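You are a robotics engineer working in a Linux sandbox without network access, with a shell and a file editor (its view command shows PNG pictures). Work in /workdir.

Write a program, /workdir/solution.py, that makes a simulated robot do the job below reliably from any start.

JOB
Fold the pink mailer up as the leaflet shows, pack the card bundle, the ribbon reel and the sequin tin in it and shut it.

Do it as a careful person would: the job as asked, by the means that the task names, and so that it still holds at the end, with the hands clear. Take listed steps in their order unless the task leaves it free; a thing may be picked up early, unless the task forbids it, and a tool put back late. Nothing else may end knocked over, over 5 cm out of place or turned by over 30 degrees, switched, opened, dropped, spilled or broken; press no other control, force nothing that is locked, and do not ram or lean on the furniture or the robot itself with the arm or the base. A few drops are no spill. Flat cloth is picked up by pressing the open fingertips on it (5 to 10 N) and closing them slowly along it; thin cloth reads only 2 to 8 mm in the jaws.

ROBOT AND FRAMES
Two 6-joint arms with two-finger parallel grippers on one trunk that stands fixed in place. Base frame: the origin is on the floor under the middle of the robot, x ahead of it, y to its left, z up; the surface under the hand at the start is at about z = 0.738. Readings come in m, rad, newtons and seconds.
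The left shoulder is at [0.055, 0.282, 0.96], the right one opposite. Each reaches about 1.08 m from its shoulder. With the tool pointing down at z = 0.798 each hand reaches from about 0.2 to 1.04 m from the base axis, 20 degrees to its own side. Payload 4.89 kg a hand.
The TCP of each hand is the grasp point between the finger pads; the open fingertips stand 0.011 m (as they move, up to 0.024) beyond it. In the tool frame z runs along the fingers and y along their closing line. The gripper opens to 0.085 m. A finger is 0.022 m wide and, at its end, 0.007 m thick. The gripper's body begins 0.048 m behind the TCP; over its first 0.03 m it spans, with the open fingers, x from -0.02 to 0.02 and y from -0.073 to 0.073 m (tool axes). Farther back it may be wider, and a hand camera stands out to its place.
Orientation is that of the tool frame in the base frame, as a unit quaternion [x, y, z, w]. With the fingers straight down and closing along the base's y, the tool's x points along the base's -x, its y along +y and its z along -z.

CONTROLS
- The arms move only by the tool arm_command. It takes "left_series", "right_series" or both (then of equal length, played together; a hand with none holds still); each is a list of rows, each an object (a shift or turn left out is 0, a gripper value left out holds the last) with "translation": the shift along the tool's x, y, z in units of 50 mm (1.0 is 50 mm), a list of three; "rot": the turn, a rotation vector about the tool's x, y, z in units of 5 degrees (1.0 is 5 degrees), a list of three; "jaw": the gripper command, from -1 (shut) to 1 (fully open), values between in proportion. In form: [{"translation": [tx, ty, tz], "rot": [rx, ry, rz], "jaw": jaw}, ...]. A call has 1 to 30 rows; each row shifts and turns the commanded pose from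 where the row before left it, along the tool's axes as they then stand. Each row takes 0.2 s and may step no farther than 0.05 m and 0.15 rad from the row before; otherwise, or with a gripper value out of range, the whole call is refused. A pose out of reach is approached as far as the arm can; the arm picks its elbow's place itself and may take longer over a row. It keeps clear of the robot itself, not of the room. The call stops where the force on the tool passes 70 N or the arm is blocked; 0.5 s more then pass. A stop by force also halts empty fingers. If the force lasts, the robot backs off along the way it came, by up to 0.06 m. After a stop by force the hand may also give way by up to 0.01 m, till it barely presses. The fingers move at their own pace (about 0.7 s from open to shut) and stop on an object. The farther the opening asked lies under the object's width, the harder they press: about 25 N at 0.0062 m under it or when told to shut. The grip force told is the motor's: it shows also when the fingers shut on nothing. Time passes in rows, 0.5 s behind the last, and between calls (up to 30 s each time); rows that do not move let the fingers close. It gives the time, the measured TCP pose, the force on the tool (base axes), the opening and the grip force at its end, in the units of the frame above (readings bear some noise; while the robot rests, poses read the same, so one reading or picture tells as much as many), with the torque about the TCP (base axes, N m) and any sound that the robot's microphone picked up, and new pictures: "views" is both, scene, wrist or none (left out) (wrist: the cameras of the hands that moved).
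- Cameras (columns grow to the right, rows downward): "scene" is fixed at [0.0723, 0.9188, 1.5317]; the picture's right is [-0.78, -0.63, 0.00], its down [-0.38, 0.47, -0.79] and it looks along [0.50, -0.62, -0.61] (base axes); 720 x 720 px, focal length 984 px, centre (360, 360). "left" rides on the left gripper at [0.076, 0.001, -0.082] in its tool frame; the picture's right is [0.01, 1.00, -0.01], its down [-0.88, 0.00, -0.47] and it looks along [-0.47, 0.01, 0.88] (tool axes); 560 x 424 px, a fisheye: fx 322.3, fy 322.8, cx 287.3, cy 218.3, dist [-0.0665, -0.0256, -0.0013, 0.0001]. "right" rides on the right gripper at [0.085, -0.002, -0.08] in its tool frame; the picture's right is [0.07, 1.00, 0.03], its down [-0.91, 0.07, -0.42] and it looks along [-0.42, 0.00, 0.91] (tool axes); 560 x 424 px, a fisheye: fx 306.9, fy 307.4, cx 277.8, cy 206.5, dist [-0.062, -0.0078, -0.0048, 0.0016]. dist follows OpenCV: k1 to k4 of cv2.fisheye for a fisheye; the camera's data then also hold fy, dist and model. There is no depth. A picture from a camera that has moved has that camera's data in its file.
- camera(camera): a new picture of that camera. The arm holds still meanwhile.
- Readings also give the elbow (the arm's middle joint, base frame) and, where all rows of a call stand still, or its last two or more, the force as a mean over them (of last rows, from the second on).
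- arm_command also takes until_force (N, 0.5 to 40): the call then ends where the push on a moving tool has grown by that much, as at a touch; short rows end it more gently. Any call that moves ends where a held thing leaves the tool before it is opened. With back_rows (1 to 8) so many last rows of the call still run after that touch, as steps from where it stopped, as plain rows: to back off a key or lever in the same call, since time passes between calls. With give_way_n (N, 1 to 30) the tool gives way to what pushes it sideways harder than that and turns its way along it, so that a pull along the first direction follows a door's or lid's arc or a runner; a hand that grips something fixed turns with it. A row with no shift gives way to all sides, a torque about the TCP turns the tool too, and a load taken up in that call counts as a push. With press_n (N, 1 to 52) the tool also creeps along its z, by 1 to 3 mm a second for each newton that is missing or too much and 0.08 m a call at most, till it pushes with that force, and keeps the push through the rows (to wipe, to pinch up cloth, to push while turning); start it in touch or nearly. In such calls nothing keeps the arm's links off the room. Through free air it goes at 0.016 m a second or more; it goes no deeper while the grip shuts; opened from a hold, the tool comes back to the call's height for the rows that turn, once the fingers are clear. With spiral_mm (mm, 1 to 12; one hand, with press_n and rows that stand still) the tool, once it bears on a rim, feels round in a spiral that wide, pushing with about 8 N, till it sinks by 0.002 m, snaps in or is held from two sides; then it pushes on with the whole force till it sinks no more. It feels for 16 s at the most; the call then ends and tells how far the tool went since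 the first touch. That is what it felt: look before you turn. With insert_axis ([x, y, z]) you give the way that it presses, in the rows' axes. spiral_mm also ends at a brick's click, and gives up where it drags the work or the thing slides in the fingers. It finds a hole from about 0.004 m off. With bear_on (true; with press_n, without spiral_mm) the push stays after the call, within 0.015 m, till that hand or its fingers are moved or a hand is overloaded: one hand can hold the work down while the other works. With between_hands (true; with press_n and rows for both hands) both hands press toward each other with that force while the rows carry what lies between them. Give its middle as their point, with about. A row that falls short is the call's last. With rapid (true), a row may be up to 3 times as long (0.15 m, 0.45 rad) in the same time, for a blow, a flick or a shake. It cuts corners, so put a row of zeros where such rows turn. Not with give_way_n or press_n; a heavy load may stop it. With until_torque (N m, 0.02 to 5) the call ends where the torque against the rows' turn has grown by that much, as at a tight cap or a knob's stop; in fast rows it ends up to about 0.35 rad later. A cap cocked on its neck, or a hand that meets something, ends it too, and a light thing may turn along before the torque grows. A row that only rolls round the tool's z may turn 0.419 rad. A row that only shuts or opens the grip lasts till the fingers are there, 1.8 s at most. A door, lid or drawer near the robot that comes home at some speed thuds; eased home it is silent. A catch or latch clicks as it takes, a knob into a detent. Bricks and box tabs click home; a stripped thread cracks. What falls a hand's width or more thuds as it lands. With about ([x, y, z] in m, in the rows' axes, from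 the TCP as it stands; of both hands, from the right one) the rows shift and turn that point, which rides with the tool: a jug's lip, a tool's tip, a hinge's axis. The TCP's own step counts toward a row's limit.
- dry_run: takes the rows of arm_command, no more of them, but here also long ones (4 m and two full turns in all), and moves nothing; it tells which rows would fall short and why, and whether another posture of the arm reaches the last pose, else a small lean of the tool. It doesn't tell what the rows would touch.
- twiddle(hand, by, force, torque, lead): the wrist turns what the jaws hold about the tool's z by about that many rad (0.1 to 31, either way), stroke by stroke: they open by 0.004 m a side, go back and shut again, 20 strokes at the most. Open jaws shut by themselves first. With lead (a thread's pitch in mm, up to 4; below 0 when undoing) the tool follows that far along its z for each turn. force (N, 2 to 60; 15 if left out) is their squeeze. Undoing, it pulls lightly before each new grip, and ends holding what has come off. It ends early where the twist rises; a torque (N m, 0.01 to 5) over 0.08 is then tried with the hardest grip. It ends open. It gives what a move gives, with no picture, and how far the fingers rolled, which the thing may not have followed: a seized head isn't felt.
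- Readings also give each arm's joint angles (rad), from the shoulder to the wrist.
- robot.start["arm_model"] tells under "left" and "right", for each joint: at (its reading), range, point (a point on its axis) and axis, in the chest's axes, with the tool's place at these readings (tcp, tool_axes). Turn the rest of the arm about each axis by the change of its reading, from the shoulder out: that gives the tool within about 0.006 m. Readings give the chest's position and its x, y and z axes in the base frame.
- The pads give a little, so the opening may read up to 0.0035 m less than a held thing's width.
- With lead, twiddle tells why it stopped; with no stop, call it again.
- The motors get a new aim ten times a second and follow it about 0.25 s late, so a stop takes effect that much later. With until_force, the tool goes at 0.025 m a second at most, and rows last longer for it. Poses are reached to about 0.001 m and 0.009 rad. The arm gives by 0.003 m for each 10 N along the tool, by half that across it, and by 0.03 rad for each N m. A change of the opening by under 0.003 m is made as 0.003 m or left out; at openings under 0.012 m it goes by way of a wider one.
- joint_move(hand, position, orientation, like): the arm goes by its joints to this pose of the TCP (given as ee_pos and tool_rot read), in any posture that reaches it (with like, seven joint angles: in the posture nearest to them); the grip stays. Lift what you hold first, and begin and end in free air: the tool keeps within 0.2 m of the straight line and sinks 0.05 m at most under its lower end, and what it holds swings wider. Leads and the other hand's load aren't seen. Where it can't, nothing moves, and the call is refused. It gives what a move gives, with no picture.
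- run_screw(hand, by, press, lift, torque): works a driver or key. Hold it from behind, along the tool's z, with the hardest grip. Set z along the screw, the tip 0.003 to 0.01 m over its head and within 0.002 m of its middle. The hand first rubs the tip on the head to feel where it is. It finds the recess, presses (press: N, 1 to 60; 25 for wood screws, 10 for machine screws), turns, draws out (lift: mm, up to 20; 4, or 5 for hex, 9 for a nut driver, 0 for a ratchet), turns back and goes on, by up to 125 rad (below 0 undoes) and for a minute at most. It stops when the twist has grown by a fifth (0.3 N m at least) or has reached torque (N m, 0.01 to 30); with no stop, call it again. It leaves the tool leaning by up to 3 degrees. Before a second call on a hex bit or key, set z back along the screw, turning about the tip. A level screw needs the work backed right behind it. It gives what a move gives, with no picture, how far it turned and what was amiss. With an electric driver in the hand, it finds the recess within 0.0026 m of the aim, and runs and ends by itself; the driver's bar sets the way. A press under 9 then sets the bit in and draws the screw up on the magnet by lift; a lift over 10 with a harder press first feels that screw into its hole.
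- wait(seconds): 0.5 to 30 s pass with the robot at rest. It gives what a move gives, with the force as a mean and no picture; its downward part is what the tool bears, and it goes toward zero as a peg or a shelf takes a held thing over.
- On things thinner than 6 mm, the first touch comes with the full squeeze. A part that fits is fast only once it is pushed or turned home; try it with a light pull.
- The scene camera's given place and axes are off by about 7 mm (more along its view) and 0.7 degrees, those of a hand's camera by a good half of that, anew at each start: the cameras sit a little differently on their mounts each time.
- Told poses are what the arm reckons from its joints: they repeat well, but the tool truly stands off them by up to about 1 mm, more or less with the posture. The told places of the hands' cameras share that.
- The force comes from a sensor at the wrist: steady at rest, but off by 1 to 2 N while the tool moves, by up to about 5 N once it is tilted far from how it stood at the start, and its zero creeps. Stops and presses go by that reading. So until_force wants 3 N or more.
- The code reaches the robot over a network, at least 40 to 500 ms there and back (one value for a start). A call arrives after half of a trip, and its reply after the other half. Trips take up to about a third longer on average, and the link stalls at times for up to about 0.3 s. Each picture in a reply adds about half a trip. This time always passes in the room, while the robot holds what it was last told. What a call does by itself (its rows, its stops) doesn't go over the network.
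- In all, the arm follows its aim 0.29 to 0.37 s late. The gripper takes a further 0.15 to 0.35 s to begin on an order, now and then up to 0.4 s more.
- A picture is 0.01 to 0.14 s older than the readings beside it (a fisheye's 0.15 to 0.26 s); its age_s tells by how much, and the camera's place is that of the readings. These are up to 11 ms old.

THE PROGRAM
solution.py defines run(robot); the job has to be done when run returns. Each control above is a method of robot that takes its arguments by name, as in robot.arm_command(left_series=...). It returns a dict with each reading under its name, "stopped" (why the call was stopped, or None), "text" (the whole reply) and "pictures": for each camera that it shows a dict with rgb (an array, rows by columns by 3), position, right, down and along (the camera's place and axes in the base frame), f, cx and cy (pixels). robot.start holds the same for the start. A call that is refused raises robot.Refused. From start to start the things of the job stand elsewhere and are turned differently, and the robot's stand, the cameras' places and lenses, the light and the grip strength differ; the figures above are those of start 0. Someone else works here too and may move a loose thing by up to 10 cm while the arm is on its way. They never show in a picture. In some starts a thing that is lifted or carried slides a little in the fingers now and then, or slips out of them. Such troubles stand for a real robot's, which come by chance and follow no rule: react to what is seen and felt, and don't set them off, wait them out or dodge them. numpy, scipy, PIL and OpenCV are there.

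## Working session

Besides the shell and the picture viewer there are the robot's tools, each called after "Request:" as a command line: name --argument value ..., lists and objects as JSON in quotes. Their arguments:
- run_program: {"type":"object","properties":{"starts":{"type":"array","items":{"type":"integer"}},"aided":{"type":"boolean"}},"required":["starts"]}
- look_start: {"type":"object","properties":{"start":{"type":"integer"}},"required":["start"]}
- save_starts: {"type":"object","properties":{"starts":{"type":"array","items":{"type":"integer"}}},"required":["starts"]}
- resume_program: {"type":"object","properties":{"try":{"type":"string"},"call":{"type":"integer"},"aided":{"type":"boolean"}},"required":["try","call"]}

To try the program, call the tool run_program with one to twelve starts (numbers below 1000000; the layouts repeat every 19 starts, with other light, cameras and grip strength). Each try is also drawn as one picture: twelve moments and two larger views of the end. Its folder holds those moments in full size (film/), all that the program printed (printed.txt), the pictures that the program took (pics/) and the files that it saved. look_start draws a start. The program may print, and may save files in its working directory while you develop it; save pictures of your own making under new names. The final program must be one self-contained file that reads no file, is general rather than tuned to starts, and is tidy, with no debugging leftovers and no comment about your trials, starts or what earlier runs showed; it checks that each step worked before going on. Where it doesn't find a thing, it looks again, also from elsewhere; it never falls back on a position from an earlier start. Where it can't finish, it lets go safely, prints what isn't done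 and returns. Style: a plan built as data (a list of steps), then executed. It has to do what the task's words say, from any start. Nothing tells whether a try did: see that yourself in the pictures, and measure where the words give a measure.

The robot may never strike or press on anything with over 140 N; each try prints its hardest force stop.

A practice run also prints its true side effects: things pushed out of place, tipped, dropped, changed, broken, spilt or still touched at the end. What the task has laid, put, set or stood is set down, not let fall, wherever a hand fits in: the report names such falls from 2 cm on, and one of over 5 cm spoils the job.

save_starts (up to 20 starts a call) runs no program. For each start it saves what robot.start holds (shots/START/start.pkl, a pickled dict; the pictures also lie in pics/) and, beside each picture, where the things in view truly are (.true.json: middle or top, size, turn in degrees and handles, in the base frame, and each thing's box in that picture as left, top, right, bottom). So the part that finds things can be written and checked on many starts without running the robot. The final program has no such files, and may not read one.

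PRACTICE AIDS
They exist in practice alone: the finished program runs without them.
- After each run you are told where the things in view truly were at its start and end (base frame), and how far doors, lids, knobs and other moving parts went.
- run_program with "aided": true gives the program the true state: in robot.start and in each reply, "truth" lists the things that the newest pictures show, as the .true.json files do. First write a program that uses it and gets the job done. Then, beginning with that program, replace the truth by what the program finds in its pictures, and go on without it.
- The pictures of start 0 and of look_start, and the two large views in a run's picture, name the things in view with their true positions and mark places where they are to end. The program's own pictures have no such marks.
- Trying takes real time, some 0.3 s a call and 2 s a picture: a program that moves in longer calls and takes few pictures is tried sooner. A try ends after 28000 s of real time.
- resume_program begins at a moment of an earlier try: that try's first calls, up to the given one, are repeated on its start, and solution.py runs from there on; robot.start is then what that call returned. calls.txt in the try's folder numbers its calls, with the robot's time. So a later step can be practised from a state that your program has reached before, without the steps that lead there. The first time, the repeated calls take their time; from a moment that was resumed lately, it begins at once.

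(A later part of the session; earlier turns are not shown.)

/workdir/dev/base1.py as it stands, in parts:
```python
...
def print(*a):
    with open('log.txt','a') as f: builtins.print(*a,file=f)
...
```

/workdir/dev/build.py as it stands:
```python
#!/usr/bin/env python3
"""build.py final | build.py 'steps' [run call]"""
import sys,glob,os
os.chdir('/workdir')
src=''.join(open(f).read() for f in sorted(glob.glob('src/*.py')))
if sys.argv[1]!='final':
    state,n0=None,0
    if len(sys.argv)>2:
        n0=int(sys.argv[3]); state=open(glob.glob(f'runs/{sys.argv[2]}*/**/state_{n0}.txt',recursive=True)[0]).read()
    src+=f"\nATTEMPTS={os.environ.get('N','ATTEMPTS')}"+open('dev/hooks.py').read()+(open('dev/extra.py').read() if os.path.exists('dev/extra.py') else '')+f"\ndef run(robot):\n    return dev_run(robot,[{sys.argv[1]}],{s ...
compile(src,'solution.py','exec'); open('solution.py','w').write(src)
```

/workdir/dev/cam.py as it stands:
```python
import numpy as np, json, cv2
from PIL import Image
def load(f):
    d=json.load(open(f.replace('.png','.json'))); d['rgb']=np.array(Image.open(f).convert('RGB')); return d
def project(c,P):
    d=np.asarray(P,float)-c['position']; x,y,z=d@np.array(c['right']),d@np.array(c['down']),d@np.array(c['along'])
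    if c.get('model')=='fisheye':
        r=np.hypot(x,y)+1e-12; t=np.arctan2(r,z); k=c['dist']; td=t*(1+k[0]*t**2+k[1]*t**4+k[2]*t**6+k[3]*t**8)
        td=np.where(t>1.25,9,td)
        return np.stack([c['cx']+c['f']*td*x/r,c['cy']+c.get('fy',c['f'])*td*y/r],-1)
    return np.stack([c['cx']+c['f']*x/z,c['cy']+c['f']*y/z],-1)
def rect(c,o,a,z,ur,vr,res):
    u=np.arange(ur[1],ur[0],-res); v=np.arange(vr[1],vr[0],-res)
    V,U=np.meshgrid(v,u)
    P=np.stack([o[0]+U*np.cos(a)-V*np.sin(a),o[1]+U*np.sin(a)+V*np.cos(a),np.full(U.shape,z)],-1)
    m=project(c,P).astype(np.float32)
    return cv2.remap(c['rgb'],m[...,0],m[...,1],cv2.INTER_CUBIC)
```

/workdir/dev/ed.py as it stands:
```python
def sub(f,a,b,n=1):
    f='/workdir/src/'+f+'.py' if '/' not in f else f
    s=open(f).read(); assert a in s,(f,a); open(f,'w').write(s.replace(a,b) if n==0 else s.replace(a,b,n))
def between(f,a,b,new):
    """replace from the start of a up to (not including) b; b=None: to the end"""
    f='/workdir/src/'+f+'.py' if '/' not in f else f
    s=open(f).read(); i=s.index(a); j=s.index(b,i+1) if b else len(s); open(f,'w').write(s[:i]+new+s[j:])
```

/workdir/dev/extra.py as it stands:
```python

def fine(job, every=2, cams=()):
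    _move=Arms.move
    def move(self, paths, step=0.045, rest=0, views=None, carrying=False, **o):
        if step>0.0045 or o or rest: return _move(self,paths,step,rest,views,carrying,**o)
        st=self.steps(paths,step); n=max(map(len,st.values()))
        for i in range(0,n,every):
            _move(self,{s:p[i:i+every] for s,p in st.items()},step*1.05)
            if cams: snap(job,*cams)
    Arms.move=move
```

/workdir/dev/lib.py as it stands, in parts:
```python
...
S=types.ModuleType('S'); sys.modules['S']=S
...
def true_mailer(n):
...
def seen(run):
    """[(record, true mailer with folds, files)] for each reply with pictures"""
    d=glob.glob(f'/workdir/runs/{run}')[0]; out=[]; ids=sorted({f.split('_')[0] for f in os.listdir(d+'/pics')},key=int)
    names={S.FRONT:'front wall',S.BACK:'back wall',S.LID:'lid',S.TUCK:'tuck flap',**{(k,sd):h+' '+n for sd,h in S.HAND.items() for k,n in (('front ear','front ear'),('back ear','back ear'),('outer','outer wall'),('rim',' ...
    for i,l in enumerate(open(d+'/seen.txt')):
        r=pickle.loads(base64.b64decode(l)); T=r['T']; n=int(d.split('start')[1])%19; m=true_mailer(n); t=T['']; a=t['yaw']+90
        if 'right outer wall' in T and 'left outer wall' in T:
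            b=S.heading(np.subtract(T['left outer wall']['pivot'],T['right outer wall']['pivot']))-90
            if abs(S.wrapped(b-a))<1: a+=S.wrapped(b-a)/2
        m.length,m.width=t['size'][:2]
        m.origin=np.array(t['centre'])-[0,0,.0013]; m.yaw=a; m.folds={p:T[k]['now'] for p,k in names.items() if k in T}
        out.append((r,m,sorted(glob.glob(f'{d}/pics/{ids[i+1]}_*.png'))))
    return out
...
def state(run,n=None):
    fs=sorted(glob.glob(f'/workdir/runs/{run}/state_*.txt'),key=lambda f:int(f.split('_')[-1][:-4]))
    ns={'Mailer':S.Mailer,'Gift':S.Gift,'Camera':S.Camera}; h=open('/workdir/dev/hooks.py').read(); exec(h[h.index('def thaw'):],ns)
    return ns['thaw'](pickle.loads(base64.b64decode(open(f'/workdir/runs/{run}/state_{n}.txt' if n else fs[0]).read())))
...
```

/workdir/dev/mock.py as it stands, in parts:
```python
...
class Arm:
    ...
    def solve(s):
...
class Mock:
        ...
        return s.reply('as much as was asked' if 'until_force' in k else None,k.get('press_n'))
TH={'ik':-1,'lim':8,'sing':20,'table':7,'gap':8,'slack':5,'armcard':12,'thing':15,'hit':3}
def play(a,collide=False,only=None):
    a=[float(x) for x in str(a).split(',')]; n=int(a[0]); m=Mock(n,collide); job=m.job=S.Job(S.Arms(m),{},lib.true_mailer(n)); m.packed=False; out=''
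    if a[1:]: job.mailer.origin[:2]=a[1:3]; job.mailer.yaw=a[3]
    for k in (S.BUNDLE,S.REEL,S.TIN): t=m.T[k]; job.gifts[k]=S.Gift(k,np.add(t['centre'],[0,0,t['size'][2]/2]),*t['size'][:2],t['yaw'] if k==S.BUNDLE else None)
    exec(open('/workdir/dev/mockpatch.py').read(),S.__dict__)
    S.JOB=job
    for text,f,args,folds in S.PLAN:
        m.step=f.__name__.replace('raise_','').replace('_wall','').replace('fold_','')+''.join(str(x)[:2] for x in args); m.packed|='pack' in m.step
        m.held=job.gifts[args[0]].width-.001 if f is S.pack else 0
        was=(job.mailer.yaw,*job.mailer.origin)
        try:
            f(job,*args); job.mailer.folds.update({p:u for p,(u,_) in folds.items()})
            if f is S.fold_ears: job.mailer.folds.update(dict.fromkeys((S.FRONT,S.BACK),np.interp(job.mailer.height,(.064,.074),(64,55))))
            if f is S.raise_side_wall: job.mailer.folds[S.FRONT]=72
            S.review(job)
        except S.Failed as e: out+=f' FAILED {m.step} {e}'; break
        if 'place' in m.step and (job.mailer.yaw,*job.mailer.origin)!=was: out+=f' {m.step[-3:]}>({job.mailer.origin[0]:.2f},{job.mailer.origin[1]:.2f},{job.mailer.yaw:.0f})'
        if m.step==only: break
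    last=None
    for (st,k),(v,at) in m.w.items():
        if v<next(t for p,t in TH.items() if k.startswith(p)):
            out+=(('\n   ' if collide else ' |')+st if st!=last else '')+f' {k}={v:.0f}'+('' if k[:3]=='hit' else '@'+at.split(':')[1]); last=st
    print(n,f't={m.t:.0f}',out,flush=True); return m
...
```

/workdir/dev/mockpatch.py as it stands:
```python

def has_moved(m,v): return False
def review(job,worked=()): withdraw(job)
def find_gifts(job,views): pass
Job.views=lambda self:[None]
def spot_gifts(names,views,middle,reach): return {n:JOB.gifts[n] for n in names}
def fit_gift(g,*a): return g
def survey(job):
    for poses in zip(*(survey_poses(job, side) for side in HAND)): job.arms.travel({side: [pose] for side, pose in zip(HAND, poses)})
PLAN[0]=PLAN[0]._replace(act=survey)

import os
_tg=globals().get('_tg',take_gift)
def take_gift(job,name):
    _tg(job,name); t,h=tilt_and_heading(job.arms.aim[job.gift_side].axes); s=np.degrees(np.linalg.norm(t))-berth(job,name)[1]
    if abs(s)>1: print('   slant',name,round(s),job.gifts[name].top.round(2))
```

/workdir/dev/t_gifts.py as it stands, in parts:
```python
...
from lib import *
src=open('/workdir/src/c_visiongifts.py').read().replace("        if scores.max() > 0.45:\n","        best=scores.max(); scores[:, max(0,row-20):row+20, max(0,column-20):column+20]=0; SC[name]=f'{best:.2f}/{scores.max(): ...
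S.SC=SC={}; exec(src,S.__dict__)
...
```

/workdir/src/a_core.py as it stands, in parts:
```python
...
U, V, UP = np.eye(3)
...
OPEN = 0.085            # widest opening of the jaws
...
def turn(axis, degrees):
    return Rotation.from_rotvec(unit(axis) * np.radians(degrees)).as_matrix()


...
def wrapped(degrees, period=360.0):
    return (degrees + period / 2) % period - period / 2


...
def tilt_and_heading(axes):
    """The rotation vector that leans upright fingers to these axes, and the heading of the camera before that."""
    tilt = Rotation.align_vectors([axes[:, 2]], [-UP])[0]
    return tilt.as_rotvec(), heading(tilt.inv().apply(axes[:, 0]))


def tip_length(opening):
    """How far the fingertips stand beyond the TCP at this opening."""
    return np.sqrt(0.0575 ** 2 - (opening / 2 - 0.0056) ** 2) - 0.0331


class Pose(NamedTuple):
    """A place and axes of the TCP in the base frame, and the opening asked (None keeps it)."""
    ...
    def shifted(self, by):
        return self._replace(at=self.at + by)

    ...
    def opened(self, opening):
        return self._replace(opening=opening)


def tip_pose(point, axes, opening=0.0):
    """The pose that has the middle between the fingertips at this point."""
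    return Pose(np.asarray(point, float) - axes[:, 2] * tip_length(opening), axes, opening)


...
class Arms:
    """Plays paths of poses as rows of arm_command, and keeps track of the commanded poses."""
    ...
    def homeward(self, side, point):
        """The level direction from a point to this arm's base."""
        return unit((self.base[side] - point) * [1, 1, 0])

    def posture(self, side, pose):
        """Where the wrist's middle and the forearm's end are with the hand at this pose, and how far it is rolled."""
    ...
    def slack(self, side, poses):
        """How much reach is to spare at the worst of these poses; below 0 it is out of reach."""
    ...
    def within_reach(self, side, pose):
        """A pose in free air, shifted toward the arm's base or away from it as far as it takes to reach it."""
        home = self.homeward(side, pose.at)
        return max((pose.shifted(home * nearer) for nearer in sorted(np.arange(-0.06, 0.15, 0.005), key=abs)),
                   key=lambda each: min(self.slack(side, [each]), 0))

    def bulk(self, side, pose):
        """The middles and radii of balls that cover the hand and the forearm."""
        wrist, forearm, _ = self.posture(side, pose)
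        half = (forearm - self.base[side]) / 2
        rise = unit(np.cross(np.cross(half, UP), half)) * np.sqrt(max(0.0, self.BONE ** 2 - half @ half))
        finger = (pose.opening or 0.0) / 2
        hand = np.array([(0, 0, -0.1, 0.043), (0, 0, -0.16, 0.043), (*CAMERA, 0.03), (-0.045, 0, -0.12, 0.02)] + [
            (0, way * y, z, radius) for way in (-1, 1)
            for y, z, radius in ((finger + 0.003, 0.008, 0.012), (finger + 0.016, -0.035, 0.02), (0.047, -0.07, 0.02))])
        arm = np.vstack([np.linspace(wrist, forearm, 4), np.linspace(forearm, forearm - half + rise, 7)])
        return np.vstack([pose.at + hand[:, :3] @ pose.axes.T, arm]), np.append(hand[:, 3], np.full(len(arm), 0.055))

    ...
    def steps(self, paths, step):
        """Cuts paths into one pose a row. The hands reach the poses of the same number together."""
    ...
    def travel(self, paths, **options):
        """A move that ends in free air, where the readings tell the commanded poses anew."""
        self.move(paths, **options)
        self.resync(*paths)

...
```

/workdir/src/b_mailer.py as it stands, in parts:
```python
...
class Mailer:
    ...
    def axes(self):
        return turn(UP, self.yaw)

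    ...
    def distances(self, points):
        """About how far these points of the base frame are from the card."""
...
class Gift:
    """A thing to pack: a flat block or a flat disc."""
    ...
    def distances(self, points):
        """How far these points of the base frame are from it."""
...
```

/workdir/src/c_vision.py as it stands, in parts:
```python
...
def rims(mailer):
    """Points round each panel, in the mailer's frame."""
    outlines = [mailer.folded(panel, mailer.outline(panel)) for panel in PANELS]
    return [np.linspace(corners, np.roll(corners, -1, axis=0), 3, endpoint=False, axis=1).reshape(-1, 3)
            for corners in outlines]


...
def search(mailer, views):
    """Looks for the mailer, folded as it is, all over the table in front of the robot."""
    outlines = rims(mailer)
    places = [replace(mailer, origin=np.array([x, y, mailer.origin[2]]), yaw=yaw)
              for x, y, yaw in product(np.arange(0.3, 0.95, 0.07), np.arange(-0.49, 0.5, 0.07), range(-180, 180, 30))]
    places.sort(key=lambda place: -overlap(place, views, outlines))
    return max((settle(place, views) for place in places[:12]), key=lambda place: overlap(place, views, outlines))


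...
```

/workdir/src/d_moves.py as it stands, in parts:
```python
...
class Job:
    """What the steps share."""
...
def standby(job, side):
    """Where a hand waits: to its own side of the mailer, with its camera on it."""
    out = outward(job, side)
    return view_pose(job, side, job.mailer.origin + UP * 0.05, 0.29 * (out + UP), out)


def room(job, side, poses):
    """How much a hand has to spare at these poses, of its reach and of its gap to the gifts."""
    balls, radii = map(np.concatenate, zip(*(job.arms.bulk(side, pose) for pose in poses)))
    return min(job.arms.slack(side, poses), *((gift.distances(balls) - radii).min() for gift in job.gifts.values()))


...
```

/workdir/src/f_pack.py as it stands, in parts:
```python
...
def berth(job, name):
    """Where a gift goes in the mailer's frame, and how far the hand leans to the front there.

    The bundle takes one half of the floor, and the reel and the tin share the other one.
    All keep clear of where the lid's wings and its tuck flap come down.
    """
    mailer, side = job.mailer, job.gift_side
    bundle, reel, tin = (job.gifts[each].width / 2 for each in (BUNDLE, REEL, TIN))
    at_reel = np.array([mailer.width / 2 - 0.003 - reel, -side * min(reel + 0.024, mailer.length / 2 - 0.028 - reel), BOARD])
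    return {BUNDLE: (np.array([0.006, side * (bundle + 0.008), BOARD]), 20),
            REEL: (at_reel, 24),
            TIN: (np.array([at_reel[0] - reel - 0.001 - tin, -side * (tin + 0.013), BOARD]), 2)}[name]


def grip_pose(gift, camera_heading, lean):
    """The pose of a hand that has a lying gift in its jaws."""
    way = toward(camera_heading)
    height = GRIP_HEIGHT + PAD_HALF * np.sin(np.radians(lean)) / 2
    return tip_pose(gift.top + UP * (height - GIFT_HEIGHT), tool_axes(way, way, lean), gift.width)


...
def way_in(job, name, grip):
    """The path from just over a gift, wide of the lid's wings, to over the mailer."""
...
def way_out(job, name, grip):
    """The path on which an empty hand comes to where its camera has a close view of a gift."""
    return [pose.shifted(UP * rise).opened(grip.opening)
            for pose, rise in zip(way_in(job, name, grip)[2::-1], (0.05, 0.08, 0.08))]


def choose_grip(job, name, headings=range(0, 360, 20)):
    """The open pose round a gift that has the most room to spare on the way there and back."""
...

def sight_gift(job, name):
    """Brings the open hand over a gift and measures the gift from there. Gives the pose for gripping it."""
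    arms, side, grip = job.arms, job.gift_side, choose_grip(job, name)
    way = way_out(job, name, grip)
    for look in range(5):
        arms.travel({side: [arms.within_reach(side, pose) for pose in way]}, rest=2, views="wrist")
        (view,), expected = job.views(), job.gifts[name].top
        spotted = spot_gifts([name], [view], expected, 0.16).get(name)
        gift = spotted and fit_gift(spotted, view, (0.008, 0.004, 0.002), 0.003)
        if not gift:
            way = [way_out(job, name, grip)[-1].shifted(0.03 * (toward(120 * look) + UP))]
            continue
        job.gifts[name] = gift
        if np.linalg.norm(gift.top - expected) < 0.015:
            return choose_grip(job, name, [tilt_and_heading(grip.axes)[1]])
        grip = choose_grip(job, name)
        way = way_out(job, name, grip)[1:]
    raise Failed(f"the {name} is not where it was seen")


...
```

```bash
cd /workdir && cat > /tmp/t.py <<'EOF'
import sys; sys.path.insert(0,'dev')
from lib import *
import mock
d=state('053_start45',170); m=mock.Mock(7); A=S.Arms(m); A.aim={k:S.Pose(*v) for k,v in d['aim'].items()}
job=S.Job(A,d['cameras'],d['mailer'],d['gifts'],d['packed'],d['gift_side'])
g=job.gifts[S.TIN]
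for h in (200,220):
  for lean in (15,20,25,30,35):
    p=S.grip_pose(S.replace(g,width=.065),h,lean); a=m.arm['right']; a.p,a.R=p.at+[0,0,.03],p.axes
    for _ in range(4): e=a.solve()
    print(h,lean,[round(1000*A.slack(-1,[q])) for q in [p]+S.way_out(job,S.TIN,p)+S.way_in(job,S.TIN,p)],round(e*1000),np.degrees(a.q[2]).round())
print('left',[round(1000*A.slack(1,[S.grip_pose(g,160,l)])) for l in (0,10,20)])
m=mock.Mock(1); A=S.Arms(m); job=S.Job(A,{},true_mailer(1)); job.mailer.folds={S.BACK:89,S.FRONT:90,**{(k,s):90 for k in ('outer','rim','inner','front ear','back ear') for s in (1,-1)}}
for k in S.GIFTS: t=m.T[k]; job.gifts[k]=S.Gift(k,np.add(t['centre'],[0,0,t['size'][2]/2]),*t['size'][:2],t['yaw'] if k==S.BUNDLE else None)
A.aim={s:S.standby(job,s) for s in S.HAND}; g=job.gifts[S.BUNDLE]; print(g,job.mailer.origin,job.mailer.yaw)
p=S.choose_grip(job,S.BUNDLE); print(S.tilt_and_heading(p.axes))
for h in (g.yaw,g.yaw+180):
    p=S.grip_pose(S.replace(g,width=.075),h,20); print(h,[(round(1000*A.slack(-1,[q])),round(A.posture(-1,q)[2])) for q in [A.aim[-1]]+S.way_out(job,S.BUNDLE,p)+[p]+S.way_in(job,S.BUNDLE,p)],S.room(S.replace(job,gifts={k:v for k,v in job.gifts.items() if k!=S.BUNDLE}),-1,[p]))
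print(np.degrees(m.arm['right'].lim).round(),np.degrees(m.arm['right'].q).round())
EOF
python3 /tmp/t.py
```

```text
200 15 [-43, 154, -53, -53, -45, -45, 166, 9] 165 2.0
200 20 [-24, 154, -33, -33, -25, -25, 166, 9] 21 2.0
200 25 [-7, 154, -13, -13, -7, -7, 166, 9] 0 13.0
200 30 [9, 154, 5, 5, 9, 9, 166, 9] 0 26.0
200 35 [22, 154, 21, 21, 23, 23, 166, 9] 0 34.0
220 15 [-43, 154, -53, -53, -44, -44, 166, 9] 74 2.0
220 20 [-24, 154, -32, -32, -24, -24, 166, 9] 222 6.0
220 25 [-6, 154, -12, -12, -6, -6, 166, 9] 0 14.0
220 30 [10, 154, 6, 6, 11, 11, 166, 9] 0 27.0
220 35 [24, 154, 22, 22, 25, 25, 166, 9] 0 35.0
left [-25, 20, 62]
Gift(name='card bundle', top=array([ 0.943, -0.098,  0.753]), length=0.079, width=0.051, yaw=109.0) [0.638  0.174  0.7307] 2.3859440303888277
(array([0.33004825, 0.11364472, 0.        ]), -71.00000000000003)
109.0 [(215, 66), (275, -21), (-41, -88), (-41, -88), (-31, -88), (-32, -88), (-32, -88), (285, -21), (118, -36)] -0.031174756325762165
289.0 [(215, 66), (275, -21), (-40, 103), (-40, 103), (-29, 103), (-30, 103), (-30, 103), (285, -21), (118, -36)] -0.028589157889255645
[[-170.  170.]
 [ -95.  112.]
 [   2.  164.]
 [ -66.  273.]
 [-170.  170.]
 [-175.  175.]] [-3. 20. 80. 99. 90. -3.]
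```

```bash
cd /workdir && python3 - <<'EOF'
import sys; sys.path.insert(0,'dev')
from ed import *
between('a_core','        return max((pose.shifted(home * nearer)','    def bulk','''        shifted = (pose.shifted(home * nearer) for nearer in sorted(np.arange(-0.06, 0.15, 0.005), key=abs))
        return next((each for each in shifted if self.slack(side, [each]) >= 0), pose)

''')
between('f_pack','    return [pose.shifted(UP * rise).opened(grip.opening)','def sight_gift','''    return [job.arms.within_reach(job.gift_side, pose.shifted(UP * rise).opened(grip.opening))
            for pose, rise in zip(way_in(job, name, grip)[2::-1], (0.05, 0.08, 0.08))]


def choose_grip(job, name, headings=range(0, 360, 20)):
    """The open pose round a gift that has the most room to spare on the way there and back.

    The hand slants toward its base only as far as its reach demands, and keeps its two fingertips level if it can.
    """
    arms, gift, side, lean = job.arms, job.gifts[name], job.gift_side, berth(job, name)[1]
    others = replace(job, gifts={other: job.gifts[other] for other in job.gifts if other != name})

    def choice(camera_heading, slant):
        level = grip_pose(gift, camera_heading, lean)
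        grip = tip_pose(level.at + level.axes[:, 2] * tip_length(gift.width),
                        turn(np.cross(UP, arms.homeward(side, gift.top)), slant) @ level.axes, min(OPEN, gift.width + 0.02))
        way = arms.steps({side: way_out(job, name, grip) + [grip] + way_in(job, name, grip)}, 0.1)[side][::2] + [grip]
        balls, radii = map(np.concatenate, zip(*(arms.bulk(side, pose) for pose in way)))
        spare = (arms.slack(side, way) + 0.01, room(others, side, [grip]), (job.mailer.distances(balls) - radii).min() + 0.005)
        return np.minimum(spare, 0.01).sum() - 2e-5 * len(way) - 0.0007 * slant - 0.04 * abs(grip.axes[2, 1]), grip

    if gift.yaw is None:
        ways = product(headings, range(0, 40 - lean, 7))
    else:
        ways = product({round(each + wrapped(gift.yaw - each, 180), 1) % 360 for each in headings}, range(0, 15, 2))
    return max((choice(*way) for way in ways), key=lambda each: each[0])[1]


''')
sub('f_pack','arms.travel({side: [arms.within_reach(side, pose) for pose in way]}, rest=2','arms.travel({side: way}, rest=2')
s=open('dev/mockpatch.py').read().replace("if abs(s)>1: print('   slant',name,round(s),","r=np.degrees(np.arcsin(job.arms.aim[job.gift_side].axes[2,1]))\n    if abs(s)>1 or abs(r)>1: print('   slant',name,round(s),round(r),"); open('dev/mockpatch.py','w').write(s)
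sub('dev/mock.py',"'table':7","'table':1")
EOF
time python3 dev/mock.py
```

```text
   slant card bundle 2 -10 [ 0.94 -0.1   0.75]
1 t=507  |packca slackr=5@7
0 t=506 
2 t=546  ors>(0.73,0.23,2) lid>(0.73,0.21,2)
3 t=538  ors>(0.62,0.12,16) lid>(0.62,0.12,12) |ears-1 thingribb=11@9
5 t=545  ors>(0.66,0.27,28) lid>(0.66,0.27,12) |ears-1 thingcard=8@10 |shut_lid armcardl=11@28
4 t=522  ors>(0.59,0.30,3) |ears-1 thingsucc=3@10 thingcard=6@10 |side-1 thingcard=13@9
   slant sequin tin 28 -5 [0.94 0.1  0.77]
7 t=545  ors>(0.61,0.38,3) lid>(0.68,0.30,3) |packca slackr=-7@10 |packse slackr=1@23
6 t=552  ors>(0.72,0.28,3) lid>(0.73,0.22,3)
8 t=535  ors>(0.51,0.07,11) |packse slackr=-1@7 |shut_lid armcardl=11@28
9 t=561  ank>(0.52,0.18,-5) ors>(0.60,0.32,0) lid>(0.60,0.30,0)
10 t=542  ank>(0.44,0.12,-5) ors>(0.58,0.20,3)
11 t=551  ank>(0.53,0.12,-5) ors>(0.57,0.20,0)
12 t=528  ank>(0.57,0.20,4) |ears-1 thingcard=14@9
13 t=543  ank>(0.54,0.16,9) ors>(0.58,0.20,9)
15 t=514  |ears-1 thingsequ=3@9 thinggift=9@9
14 t=566  ank>(0.40,0.33,0) ors>(0.56,0.45,0) lid>(0.57,0.35,0) |front slackr=-0@6 |ears1 slackr=-7@4 |roll_side-1 limr=2@19 slackr=-12@19 |roll_side1 slackr=1@R |packca slackr=-7@10
16 t=563  ank>(0.51,0.20,13) ors>(0.65,0.32,13) lid>(0.65,0.30,12)
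17 t=563  ank>(0.65,0.26,-5) ors>(0.61,0.38,0) lid>(0.62,0.30,0) |wing1 slackr=5@4 |tuck slackr=5@4
18 t=549  ors>(0.55,0.07,16) lid>(0.55,0.07,12) |ears-1 thingribb=14@9
real	2m31.861s
user	4m46.017s
sys	0m0.171s
```

```bash
cd /workdir && python3 - <<'EOF'
import sys; sys.path.insert(0,'dev')
from ed import *
sub('c_vision','''    outlines = rims(mailer)
    places = [replace(mailer, origin=np.array([x, y, mailer.origin[2]]), yaw=yaw)
              for x, y, yaw in product(np.arange(0.3, 0.95, 0.07), np.arange(-0.49, 0.5, 0.07), range(-180, 180, 30))]
''','''    outlines = rims(mailer)
    yaws = mailer.yaw + np.arange(-60, 61, 30) if mailer.folds else np.arange(-180, 180, 30)
    places = [replace(mailer, origin=np.array([x, y, mailer.origin[2]]), yaw=yaw)
              for x, y, yaw in product(np.arange(0.3, 0.95, 0.07), np.arange(-0.56, 0.57, 0.07), yaws)]
''')
EOF
rm dev/extra.py; N=3 python3 dev/build.py '*P(0)'
```

```text
(no output)
```

Request:
run_program --starts '[51,52,53,54,55,56,57,58,64,66]' --aided true

```text
start 51: the program ran to its end; ended at 717 s after 241 calls; force stops 0; side effects: none; picture: runs/059_start51/film.png
truly, at the start (base frame, m): pink mailer middle [0.544, 0.122, 0.736], turned -63.0 degrees; card bundle middle [0.428, -0.094, 0.748], turned -57.0 degrees; pink mailer inside top [0.547, 0.124, 0.737], turned -63.0 degrees; ribbon reel middle [0.464, -0.178, 0.748], turned -126.0 degrees; sequin tin middle [0.476, -0.238, 0.748], turned -109.0 degrees; pink mailer left back ear middle [0.571, 0.274, 0.736], turned to 0.0 degrees (shut 90.0, open 0.0); pink mailer left lid wing middle [0.659, 0.311, 0.736], turned to 0.0 degrees (shut 90.0, open 0.0); pink mailer back wall middle [0.629, 0.166,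 0.736], turned to -0.0 degrees (shut 90.0, open 0.0); pink mailer lid middle [0.712, 0.209, 0.736], turned to -0.0 degrees (shut 90.0, open 0.0); pink mailer left outer wall middle [0.481, 0.242, 0.736], turned to -0.0 degrees (shut 90.0, open 0.0); pink mailer left wall top middle [0.463, 0.277, 0.736], turned to 0.0 degrees (shut 90.0, open 0.0); pink mailer left inner wall middle [0.445, 0.312, 0.736], turned to 0.0 degrees (shut 90.0, open 0.0); pink mailer tuck flap middle [0.792, 0.251, 0.736], turned to -0.0 degrees (shut 90.0, open 0.0); gift board middle [0.457, -0.158, 0.737], turned 27.0 degrees; pink mailer left front ear middle [0.404, 0.187, 0.736], turned to -0.0 degrees (shut 90.0, open 0.0); pink mailer right lid wing middle [0.765, 0.108, 0.736], turned to 0.0 degrees (shut 90.0, open 0.0)
truly, at the end (base frame, m): pink mailer right wall top middle [0.605, 0.07, 0.808], turned to 85.5 degrees (shut 90.0, open 0.0); pink mailer left wall top middle [0.562, 0.256, 0.808], turned to 93.6 degrees (shut 90.0, open 0.0); pink mailer right lid wing middle [0.604, 0.081, 0.779], turned to 95.3 degrees (shut 90.0, open 0.0); pink mailer right outer wall middle [0.606, 0.067, 0.772], turned to 89.6 degrees (shut 90.0, open 0.0); pink mailer right inner wall middle [0.604, 0.074, 0.773], turned to 93.9 degrees (shut 90.0, open 0.0); pink mailer left lid wing middle [0.565, 0.245, 0.779], turned to 97.2 degrees (shut 90.0, open 0.0); pink mailer left outer wall middle [0.561, 0.26, 0.772], turned to 89.6 degrees (shut 90.0, open 0.0); pink mailer left inner wall middle [0.562, 0.253, 0.772], turned to 85.9 degrees (shut 90.0, open 0.0); pink mailer lid middle [0.584, 0.163, 0.806], turned to 91.2 degrees (shut 90.0, open 0.0); pink mailer front wall middle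 [0.525, 0.149, 0.771], turned to 89.3 degrees (shut 90.0, open 0.0); pink mailer back wall middle [0.641, 0.176, 0.772], turned to 91.0 degrees (shut 90.0, open 0.0); gift board middle [0.457, -0.158, 0.737], turned 27.0 degrees
truly, parts that move: pink mailer left back ear turns from 90 (shut) to 0 (open) degrees: 0 at the start, -1.1 to 152.5 on the way, 89.5 at the end; pink mailer left lid wing turns from 90 (shut) to 0 (open) degrees: 0 at the start, -2 to 165.3 on the way, 97.2 at the end; pink mailer back wall turns from 90 (shut) to 0 (open) degrees: -0 at the start, -0 to 135.1 on the way, 91 at the end; pink mailer lid turns from 90 (shut) to 0 (open) degrees: -0 at the start, -9.9 to 91.2 on the way, 91.2 at the end; pink mailer left outer wall turns from 90 (shut) to 0 (open) degrees: -0 at the start, -0 to 92.9 on the way, 89.6 at the end; pink mailer left wall top turns from 90 (shut) to 0 (open) degrees: 0 at the start, 0 to 99.4 on the way, 93.6 at the end; pink mailer left inner wall turns from 90 (shut) to 0 (open) degrees: 0 at the start, 0 to 107 on the way, 85.9 at the end; pink mailer tuck flap turns from 90 (shut) to 0 (open) degrees: -0 at the start, -0.1 to 113.7 on the way, 88.4 at the end

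start 52: the program ran to its end; ended at 657 s after 244 calls; force stops 0; side effects: none; picture: runs/059_start52/film.png
truly, at the start (base frame, m): pink mailer middle [0.395, 0.271, 0.75], turned -69.0 degrees; card bundle middle [0.564, -0.06, 0.763], turned -156.0 degrees; pink mailer inside top [0.399, 0.273, 0.751], turned -69.0 degrees; ribbon reel middle [0.655, -0.066, 0.763], turned 161.0 degrees; sequin tin middle [0.733, -0.036, 0.763], turned 161.0 degrees; gift board middle [0.64, -0.045, 0.751], turned 107.0 degrees; succulent middle [0.6, -0.299, 0.8], turned -47.0 degrees; pink mailer back wall middle [0.486, 0.306, 0.75], turned to -0.0 degrees (shut 90.0, open 0.0); pink mailer left back ear middle [0.442, 0.416, 0.75], turned to 0.0 degrees (shut 90.0, open 0.0); pink mailer lid middle [0.574, 0.34, 0.75], turned to -0.0 degrees (shut 90.0, open 0.0); pink mailer left lid wing middle [0.535, 0.441, 0.75], turned to 0.0 degrees (shut 90.0, open 0.0); pink mailer right inner wall middle [0.468, 0.083, 0.75], turned to 0.0 degrees (shut 90.0, open 0.0); spray bottle middle [0.836, -0.217, 0.883], turned 107.0 degrees; pink mailer left outer wall middle [0.349, 0.391, 0.75], turned to 0.0 degrees (shut 90.0, open 0.0); pink mailer tuck flap middle [0.659, 0.373, 0.75], turned to -0.0 degrees (shut 90.0, open 0.0); pink mailer right wall top middle [0.455, 0.117, 0.75], turned to 0.0 degrees (shut 90.0, open 0.0)
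truly, at the end (base frame, m): pink mailer middle [0.548, 0.49, 0.75], turned -90.0 degrees; card bundle middle [0.564, -0.06, 0.763], turned -156.0 degrees; pink mailer inside top [0.553, 0.49, 0.751], turned -90.0 degrees; ribbon reel middle [0.655, -0.066, 0.763], turned 161.0 degrees; sequin tin middle [0.733, -0.036, 0.763], turned 161.0 degrees; pink mailer tuck flap middle [0.679, 0.49, 0.959], turned to -0.0 degrees (shut 90.0, open 0.0); pink mailer left lid wing middle [0.651, 0.598, 0.872], turned to -1.3 degrees (shut 90.0, open 0.0); pink mailer lid middle [0.651, 0.49, 0.872], turned to -0.4 degrees (shut 90.0, open 0.0); pink mailer left front ear middle [0.505, 0.586, 0.787], turned to 79.5 degrees (shut 90.0, open 0.0); pink mailer left back ear middle [0.595, 0.587, 0.789], turned to 77.4 degrees (shut 90.0, open 0.0); pink mailer right lid wing middle [0.651, 0.382, 0.873], turned to -0.0 degrees (shut 90.0, open 0.0); pink mailer front wall middle [0.478, 0.49, 0.783], turned to 77.5 degrees (shut 90.0, open 0.0); pink mailer right inner wall middle [0.548, 0.347, 0.805], turned to 73.9 degrees (shut 90.0, open 0.0); pink mailer back wall middle [0.621, 0.49, 0.782], turned to 72.3 degrees (shut 90.0, open 0.0); pink mailer left wall top middle [0.548, 0.653, 0.768], turned to 0.3 degrees (shut 90.0, open 0.0); pink mailer left outer wall middle [0.548, 0.617, 0.758], turned to 14.7 degrees (shut 90.0, open 0.0)
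truly, parts that move: pink mailer back wall turns from 90 (shut) to 0 (open) degrees: -0 at the start, -0 to 134.6 on the way, 72.3 at the end; pink mailer left back ear turns from 90 (shut) to 0 (open) degrees: 0 at the start, -0.6 to 156.4 on the way, 77.4 at the end; pink mailer lid turns from 90 (shut) to 0 (open) degrees: -0 at the start, -3.6 to 9.3 on the way, -0.4 at the end; pink mailer left lid wing turns from 90 (shut) to 0 (open) degrees: 0 at the start, -1.3 to 7.1 on the way, -1.3 at the end; pink mailer right inner wall turns from 90 (shut) to 0 (open) degrees: 0 at the start, 0 to 125.1 on the way, 73.9 at the end; pink mailer left outer wall turns from 90 (shut) to 0 (open) degrees: 0 at the start, 0 to 93.9 on the way, 14.7 at the end; pink mailer tuck flap turns from 90 (shut) to 0 (open) degrees: -0 at the start, -0 to -0 on the way, -0 at the end; pink mailer right wall top turns from 90 (shut) to 0 (open) degrees: 0 at the start, 0 to 62.7 on the way, 32.1 at the end
Could not roll the right side wall over: the side wall's tabs did not click home
Could not roll the right side wall over: the side wall's tabs did not click home
Could not roll the right side wall over: the side wall's tabs did not click home

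start 53: the program ran to its end; ended at 637 s after 215 calls; force stops 0; side effects: none; picture: runs/059_start53/film.png
truly, at the start (base frame, m): pink mailer middle [0.504, 0.094, 0.739], turned -90.0 degrees; card bundle middle [0.706, -0.159, 0.752], turned -104.0 degrees; pink mailer inside top [0.509, 0.094, 0.74], turned -90.0 degrees; ribbon reel middle [0.586, -0.271, 0.752], turned -3.0 degrees; sequin tin middle [0.614, -0.202, 0.752], turned 159.0 degrees; mug middle [0.589, -0.513, 0.785], turned 166.0 degrees; spray bottle middle [0.855, -0.37, 0.872], turned 133.0 degrees; gift board middle [0.644, -0.21, 0.74], turned -43.0 degrees; pink mailer back wall middle [0.601, 0.093, 0.739], turned to -0.0 degrees (shut 90.0, open 0.0); pink mailer left outer wall middle [0.505, 0.23, 0.739], turned to 0.0 degrees (shut 90.0, open 0.0); pink mailer left back ear middle [0.6, 0.219, 0.739], turned to 0.0 degrees (shut 90.0, open 0.0); pink mailer left wall top middle [0.506, 0.268, 0.739], turned to 0.0 degrees (shut 90.0, open 0.0); pink mailer front wall middle [0.408, 0.095, 0.739], turned to 0.0 degrees (shut 90.0, open 0.0); pink mailer left front ear middle [0.41, 0.221, 0.739], turned to -0.0 degrees (shut 90.0, open 0.0); pink mailer right inner wall middle [0.503, -0.117, 0.739], turned to 0.0 degrees (shut 90.0, open 0.0); pink mailer left inner wall middle [0.506, 0.306, 0.739], turned to 0.0 degrees (shut 90.0, open 0.0)
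truly, at the end (base frame, m): pink mailer right wall top middle [0.509, -0.003, 0.808], turned to 92.5 degrees (shut 90.0, open 0.0); pink mailer left wall top middle [0.512, 0.194, 0.808], turned to 93.8 degrees (shut 90.0, open 0.0); pink mailer right lid wing middle [0.51, 0.007, 0.78], turned to 94.3 degrees (shut 90.0, open 0.0); pink mailer right outer wall middle [0.509, -0.006, 0.774], turned to 89.6 degrees (shut 90.0, open 0.0); pink mailer right inner wall middle [0.509, 0.001, 0.774], turned to 86.9 degrees (shut 90.0, open 0.0); pink mailer left lid wing middle [0.513, 0.182, 0.78], turned to 97.4 degrees (shut 90.0, open 0.0); pink mailer left outer wall middle [0.512, 0.197, 0.774], turned to 89.6 degrees (shut 90.0, open 0.0); pink mailer left inner wall middle [0.512, 0.19, 0.773], turned to 85.6 degrees (shut 90.0, open 0.0); pink mailer lid middle [0.511, 0.095, 0.806], turned to 91.1 degrees (shut 90.0, open 0.0); pink mailer front wall middle [0.448, 0.096, 0.773], turned to 89.3 degrees (shut 90.0, open 0.0); pink mailer tuck flap middle [0.451, 0.096, 0.772], turned to 88.5 degrees (shut 90.0, open 0.0); pink mailer back wall middle [0.572, 0.095, 0.773], turned to 91.1 degrees (shut 90.0, open 0.0); gift board middle [0.644, -0.21, 0.74], turned -43.0 degrees
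truly, parts that move: pink mailer back wall turns from 90 (shut) to 0 (open) degrees: -0 at the start, -0 to 134.6 on the way, 91.1 at the end; pink mailer left outer wall turns from 90 (shut) to 0 (open) degrees: 0 at the start, 0 to 93.7 on the way, 89.6 at the end; pink mailer left back ear turns from 90 (shut) to 0 (open) degrees: 0 at the start, -0.5 to 153.7 on the way, 89.6 at the end; pink mailer left wall top turns from 90 (shut) to 0 (open) degrees: 0 at the start, 0 to 99.4 on the way, 93.8 at the end; pink mailer front wall turns from 90 (shut) to 0 (open) degrees: 0 at the start, 0 to 133.6 on the way, 89.3 at the end; pink mailer left front ear turns from 90 (shut) to 0 (open) degrees: -0 at the start, -0 to 150.3 on the way, 89.5 at the end; pink mailer right inner wall turns from 90 (shut) to 0 (open) degrees: 0 at the start, 0 to 98.4 on the way, 86.9 at the end; pink mailer left inner wall turns from 90 (shut) to 0 (open) degrees: 0 at the start, 0 to 107.4 on the way, 85.6 at the end

start 54: the program ran to its end; ended at 756 s after 254 calls; force stops 0; side effects: none; picture: runs/059_start54/film.png
truly, at the start (base frame, m): pink mailer middle [0.507, 0.2, 0.746], turned -71.0 degrees; card bundle middle [0.655, -0.055, 0.759], turned 82.0 degrees; pink mailer inside top [0.511, 0.201, 0.747], turned -71.0 degrees; ribbon reel middle [0.72, -0.134, 0.76], turned 19.0 degrees; sequin tin middle [0.779, -0.162, 0.759], turned -41.0 degrees; pink mailer lid middle [0.682, 0.259, 0.746], turned to -0.0 degrees (shut 90.0, open 0.0); pink mailer back wall middle [0.596, 0.23, 0.746], turned to -0.0 degrees (shut 90.0, open 0.0); gift board middle [0.705, -0.113, 0.748], turned 41.0 degrees; pink mailer left lid wing middle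 [0.647, 0.363, 0.746], turned to 0.0 degrees (shut 90.0, open 0.0); pink mailer right inner wall middle [0.574, 0.006, 0.746], turned to 0.0 degrees (shut 90.0, open 0.0); pink mailer left back ear middle [0.556, 0.341, 0.746], turned to 0.0 degrees (shut 90.0, open 0.0); pink mailer tuck flap middle [0.765, 0.287, 0.746], turned to -0.0 degrees (shut 90.0, open 0.0); pink mailer right lid wing middle [0.718, 0.156, 0.746], turned to 0.0 degrees (shut 90.0, open 0.0); pink mailer right back ear middle [0.632, 0.117, 0.746], turned to 0.0 degrees (shut 90.0, open 0.0); pink mailer right wall top middle [0.562, 0.041, 0.746], turned to 0.0 degrees (shut 90.0, open 0.0); pink mailer left outer wall middle [0.465, 0.322, 0.746], turned to -0.0 degrees (shut 90.0, open 0.0)
truly, at the end (base frame, m): pink mailer right wall top middle [0.636, 0.217, 0.815], turned to 86.6 degrees (shut 90.0, open 0.0); pink mailer left wall top middle [0.608, 0.4, 0.814], turned to 93.7 degrees (shut 90.0, open 0.0); pink mailer right lid wing middle [0.635, 0.228, 0.787], turned to 95.7 degrees (shut 90.0, open 0.0); pink mailer right outer wall middle [0.636, 0.214, 0.781], turned to 89.6 degrees (shut 90.0, open 0.0); pink mailer right inner wall middle [0.635, 0.221, 0.781], turned to 92.8 degrees (shut 90.0, open 0.0); pink mailer left lid wing middle [0.611, 0.388, 0.787], turned to 97.4 degrees (shut 90.0, open 0.0); pink mailer left outer wall middle [0.608, 0.403, 0.781], turned to 89.6 degrees (shut 90.0, open 0.0); pink mailer left inner wall middle [0.609, 0.396, 0.78], turned to 85.7 degrees (shut 90.0, open 0.0); pink mailer lid middle [0.622, 0.308, 0.812], turned to 91.2 degrees (shut 90.0, open 0.0); pink mailer front wall middle [0.563, 0.3, 0.78], turned to 89.3 degrees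 (shut 90.0, open 0.0); pink mailer back wall middle [0.679, 0.317, 0.78], turned to 91.1 degrees (shut 90.0, open 0.0); gift board middle [0.705, -0.113, 0.748], turned 41.0 degrees; purple t-shirt middle [0.683, 0.763, 0.776], its own corners (two of the hem, then the upper outer ends) [[0.76, 0.778, 0.746], [0.69, 0.76, 0.746], [0.62, 0.853, 0.746], [0.747, 0.694, 0.746]], the middle of its top edge [0.597, 0.773, 0.749], 20% lying open; leaflet middle [0.944, 0.413, 0.877], turned -78.0 degrees
truly, parts that move: pink mailer lid turns from 90 (shut) to 0 (open) degrees: -0 at the start, -4.6 to 91.2 on the way, 91.2 at the end; pink mailer back wall turns from 90 (shut) to 0 (open) degrees: -0 at the start, -0 to 135.2 on the way, 91.1 at the end; pink mailer left lid wing turns from 90 (shut) to 0 (open) degrees: 0 at the start, -1.8 to 165.6 on the way, 97.4 at the end; pink mailer right inner wall turns from 90 (shut) to 0 (open) degrees: 0 at the start, 0 to 108.7 on the way, 92.8 at the end; pink mailer left back ear turns from 90 (shut) to 0 (open) degrees: 0 at the start, -1.2 to 156 on the way, 89.5 at the end; pink mailer tuck flap turns from 90 (shut) to 0 (open) degrees: -0 at the start, -0.1 to 113.2 on the way, 88.4 at the end; pink mailer right lid wing turns from 90 (shut) to 0 (open) degrees: 0 at the start, -0.2 to 162.9 on the way, 95.7 at the end; pink mailer right back ear turns from 90 (shut) to 0 (open) degrees: 0 at the start, -1.2 to 158.9 on the way, 89.5 at the end

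start 55: the program ran to its end; ended at 612 s after 222 calls; force stops 1, the hardest at 72 N; side effects: none; picture: runs/059_start55/film.png
truly, at the start (base frame, m): pink mailer middle [0.65, 0.255, 0.746], turned -105.0 degrees; card bundle middle [0.633, -0.109, 0.758], turned -4.0 degrees; pink mailer inside top [0.655, 0.254, 0.747], turned -105.0 degrees; ribbon reel middle [0.704, -0.177, 0.758], turned -29.0 degrees; sequin tin middle [0.728, -0.243, 0.759], turned -137.0 degrees; gift board middle [0.686, -0.174, 0.747], turned 39.0 degrees; pink mailer left outer wall middle [0.687, 0.391, 0.746], turned to 0.0 degrees (shut 90.0, open 0.0); pink mailer left wall top middle [0.697, 0.428, 0.746], turned to 0.0 degrees (shut 90.0, open 0.0); pink mailer left inner wall middle [0.707, 0.465, 0.746], turned to 0.0 degrees (shut 90.0, open 0.0); pink mailer left back ear middle [0.779, 0.356, 0.746], turned to 0.0 degrees (shut 90.0, open 0.0); pink mailer left front ear middle [0.59, 0.407, 0.746], turned to -0.0 degrees (shut 90.0, open 0.0); pink mailer back wall middle [0.746, 0.229, 0.746], turned to -0.0 degrees (shut 90.0, open 0.0); pink mailer front wall middle [0.555, 0.281, 0.746], turned to 0.0 degrees (shut 90.0, open 0.0); pink mailer left lid wing middle [0.872, 0.321, 0.746], turned to 0.0 degrees (shut 90.0, open 0.0); succulent middle [0.968, -0.255, 0.801], turned 18.0 degrees; pink mailer lid middle [0.84, 0.204, 0.746], turned to 0.0 degrees (shut 90.0, open 0.0)
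truly, at the end (base frame, m): pink mailer middle [0.62, 0.314, 0.746], turned -91.0 degrees; card bundle middle [0.633, -0.109, 0.758], turned -4.0 degrees; pink mailer inside top [0.624, 0.314, 0.747], turned -91.0 degrees; ribbon reel middle [0.704, -0.177, 0.758], turned -29.0 degrees; sequin tin middle [0.728, -0.243, 0.759], turned -137.0 degrees; pink mailer tuck flap middle [0.752, 0.312, 0.962], turned to -0.0 degrees (shut 90.0, open 0.0); pink mailer right lid wing middle [0.721, 0.191, 0.873], turned to -0.0 degrees (shut 90.0, open 0.0); pink mailer right inner wall middle [0.617, 0.177, 0.826], turned to 73.4 degrees (shut 90.0, open 0.0); pink mailer left inner wall middle [0.623, 0.502, 0.821], turned to 0.9 degrees (shut 90.0, open 0.0); pink mailer lid middle [0.723, 0.312, 0.872], turned to -0.4 degrees (shut 90.0, open 0.0); pink mailer left lid wing middle [0.726, 0.433, 0.873], turned to -1.0 degrees (shut 90.0, open 0.0); pink mailer right wall top middle [0.617, 0.156, 0.797], turned to 15.3 degrees (shut 90.0, open 0.0); pink mailer left wall top middle [0.623, 0.475, 0.795], turned to 0.8 degrees (shut 90.0, open 0.0); pink mailer right front ear middle [0.575, 0.212, 0.785], turned to 89.2 degrees (shut 90.0, open 0.0); pink mailer right back ear middle [0.665, 0.207, 0.786], turned to 82.3 degrees (shut 90.0, open 0.0); pink mailer right outer wall middle [0.617, 0.183, 0.77], turned to 43.6 degrees (shut 90.0, open 0.0)
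truly, parts that move: pink mailer left outer wall turns from 90 (shut) to 0 (open) degrees: 0 at the start, 0 to 93.8 on the way, 40.3 at the end; pink mailer left wall top turns from 90 (shut) to 0 (open) degrees: 0 at the start, 0 to 10.4 on the way, 0.8 at the end; pink mailer left inner wall turns from 90 (shut) to 0 (open) degrees: 0 at the start, 0 to 9.1 on the way, 0.9 at the end; pink mailer left back ear turns from 90 (shut) to 0 (open) degrees: 0 at the start, -2.2 to 157.2 on the way, 72 at the end; pink mailer left front ear turns from 90 (shut) to 0 (open) degrees: -0 at the start, -0 to 152.3 on the way, 85.8 at the end; pink mailer back wall turns from 90 (shut) to 0 (open) degrees: -0 at the start, -0 to 136 on the way, 74.2 at the end; pink mailer front wall turns from 90 (shut) to 0 (open) degrees: 0 at the start, 0 to 133.4 on the way, 88.7 at the end; pink mailer left lid wing turns from 90 (shut) to 0 (open) degrees: 0 at the start, -1 to 7.9 on the way, -1 at the end
Could not roll the right side wall over: the side wall's tabs did not click home
Could not roll the right side wall over: the side wall's tabs did not click home
Could not roll the right side wall over: stopped in row 3 (right hand): the force on the tool passed its limit at 72 N (the readings are from after the stop); the commanded pose is now the measured one

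start 56: the program ran to its end; ended at 709 s after 234 calls; force stops 0; side effects: none; picture: runs/059_start56/film.png
truly, at the start (base frame, m): pink mailer middle [0.514, 0.072, 0.741], turned -60.0 degrees; card bundle middle [0.381, -0.342, 0.754], turned 20.0 degrees; pink mailer inside top [0.518, 0.074, 0.743], turned -60.0 degrees; ribbon reel middle [0.481, -0.284, 0.755], turned 174.0 degrees; sequin tin middle [0.549, -0.317, 0.755], turned -80.0 degrees; mug middle [0.715, -0.477, 0.788], turned 125.0 degrees; pink mailer back wall middle [0.597, 0.121, 0.741], turned to -0.0 degrees (shut 90.0, open 0.0); pink mailer left back ear middle [0.537, 0.221, 0.741], turned to 0.0 degrees (shut 90.0, open 0.0); pink mailer lid middle [0.679, 0.169, 0.741], turned to -0.0 degrees (shut 90.0, open 0.0); pink mailer right back ear middle [0.655, 0.02, 0.741], turned to 0.0 degrees (shut 90.0, open 0.0); pink mailer left outer wall middle [0.449, 0.183, 0.741], turned to -0.0 degrees (shut 90.0, open 0.0); pink mailer left lid wing middle [0.624, 0.263, 0.741], turned to 0.0 degrees (shut 90.0, open 0.0); pink mailer right lid wing middle [0.734, 0.076, 0.741], turned to 0.0 degrees (shut 90.0, open 0.0); pink mailer right outer wall middle [0.579, -0.039, 0.741], turned to -0.0 degrees (shut 90.0, open 0.0); pink mailer left wall top middle [0.429, 0.217, 0.741], turned to 0.0 degrees (shut 90.0, open 0.0); pink mailer front wall middle [0.431, 0.024, 0.741], turned to 0.0 degrees (shut 90.0, open 0.0)
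truly, at the end (base frame, m): pink mailer right wall top middle [0.565, -0.014, 0.813], turned to 93.7 degrees (shut 90.0, open 0.0); pink mailer left wall top middle [0.523, 0.16, 0.813], turned to 93.4 degrees (shut 90.0, open 0.0); pink mailer right lid wing middle [0.564, -0.002, 0.784], turned to 96.6 degrees (shut 90.0, open 0.0); pink mailer right outer wall middle [0.566, -0.017, 0.777], turned to 89.6 degrees (shut 90.0, open 0.0); pink mailer right inner wall middle [0.565, -0.01, 0.777], turned to 85.8 degrees (shut 90.0, open 0.0); pink mailer left lid wing middle [0.527, 0.149, 0.784], turned to 97.1 degrees (shut 90.0, open 0.0); pink mailer left outer wall middle [0.522, 0.164, 0.777], turned to 89.6 degrees (shut 90.0, open 0.0); pink mailer left inner wall middle [0.524, 0.157, 0.777], turned to 86.0 degrees (shut 90.0, open 0.0); pink mailer lid middle [0.544, 0.073, 0.811], turned to 91.2 degrees (shut 90.0, open 0.0); pink mailer front wall middle [0.485, 0.059, 0.777], turned to 89.3 degrees (shut 90.0, open 0.0); pink mailer back wall middle [0.602, 0.088, 0.777], turned to 91.0 degrees (shut 90.0, open 0.0); gift board middle [0.462, -0.313, 0.743], turned 100.0 degrees; leaflet middle [0.939, -0.053, 0.872], turned -93.0 degrees
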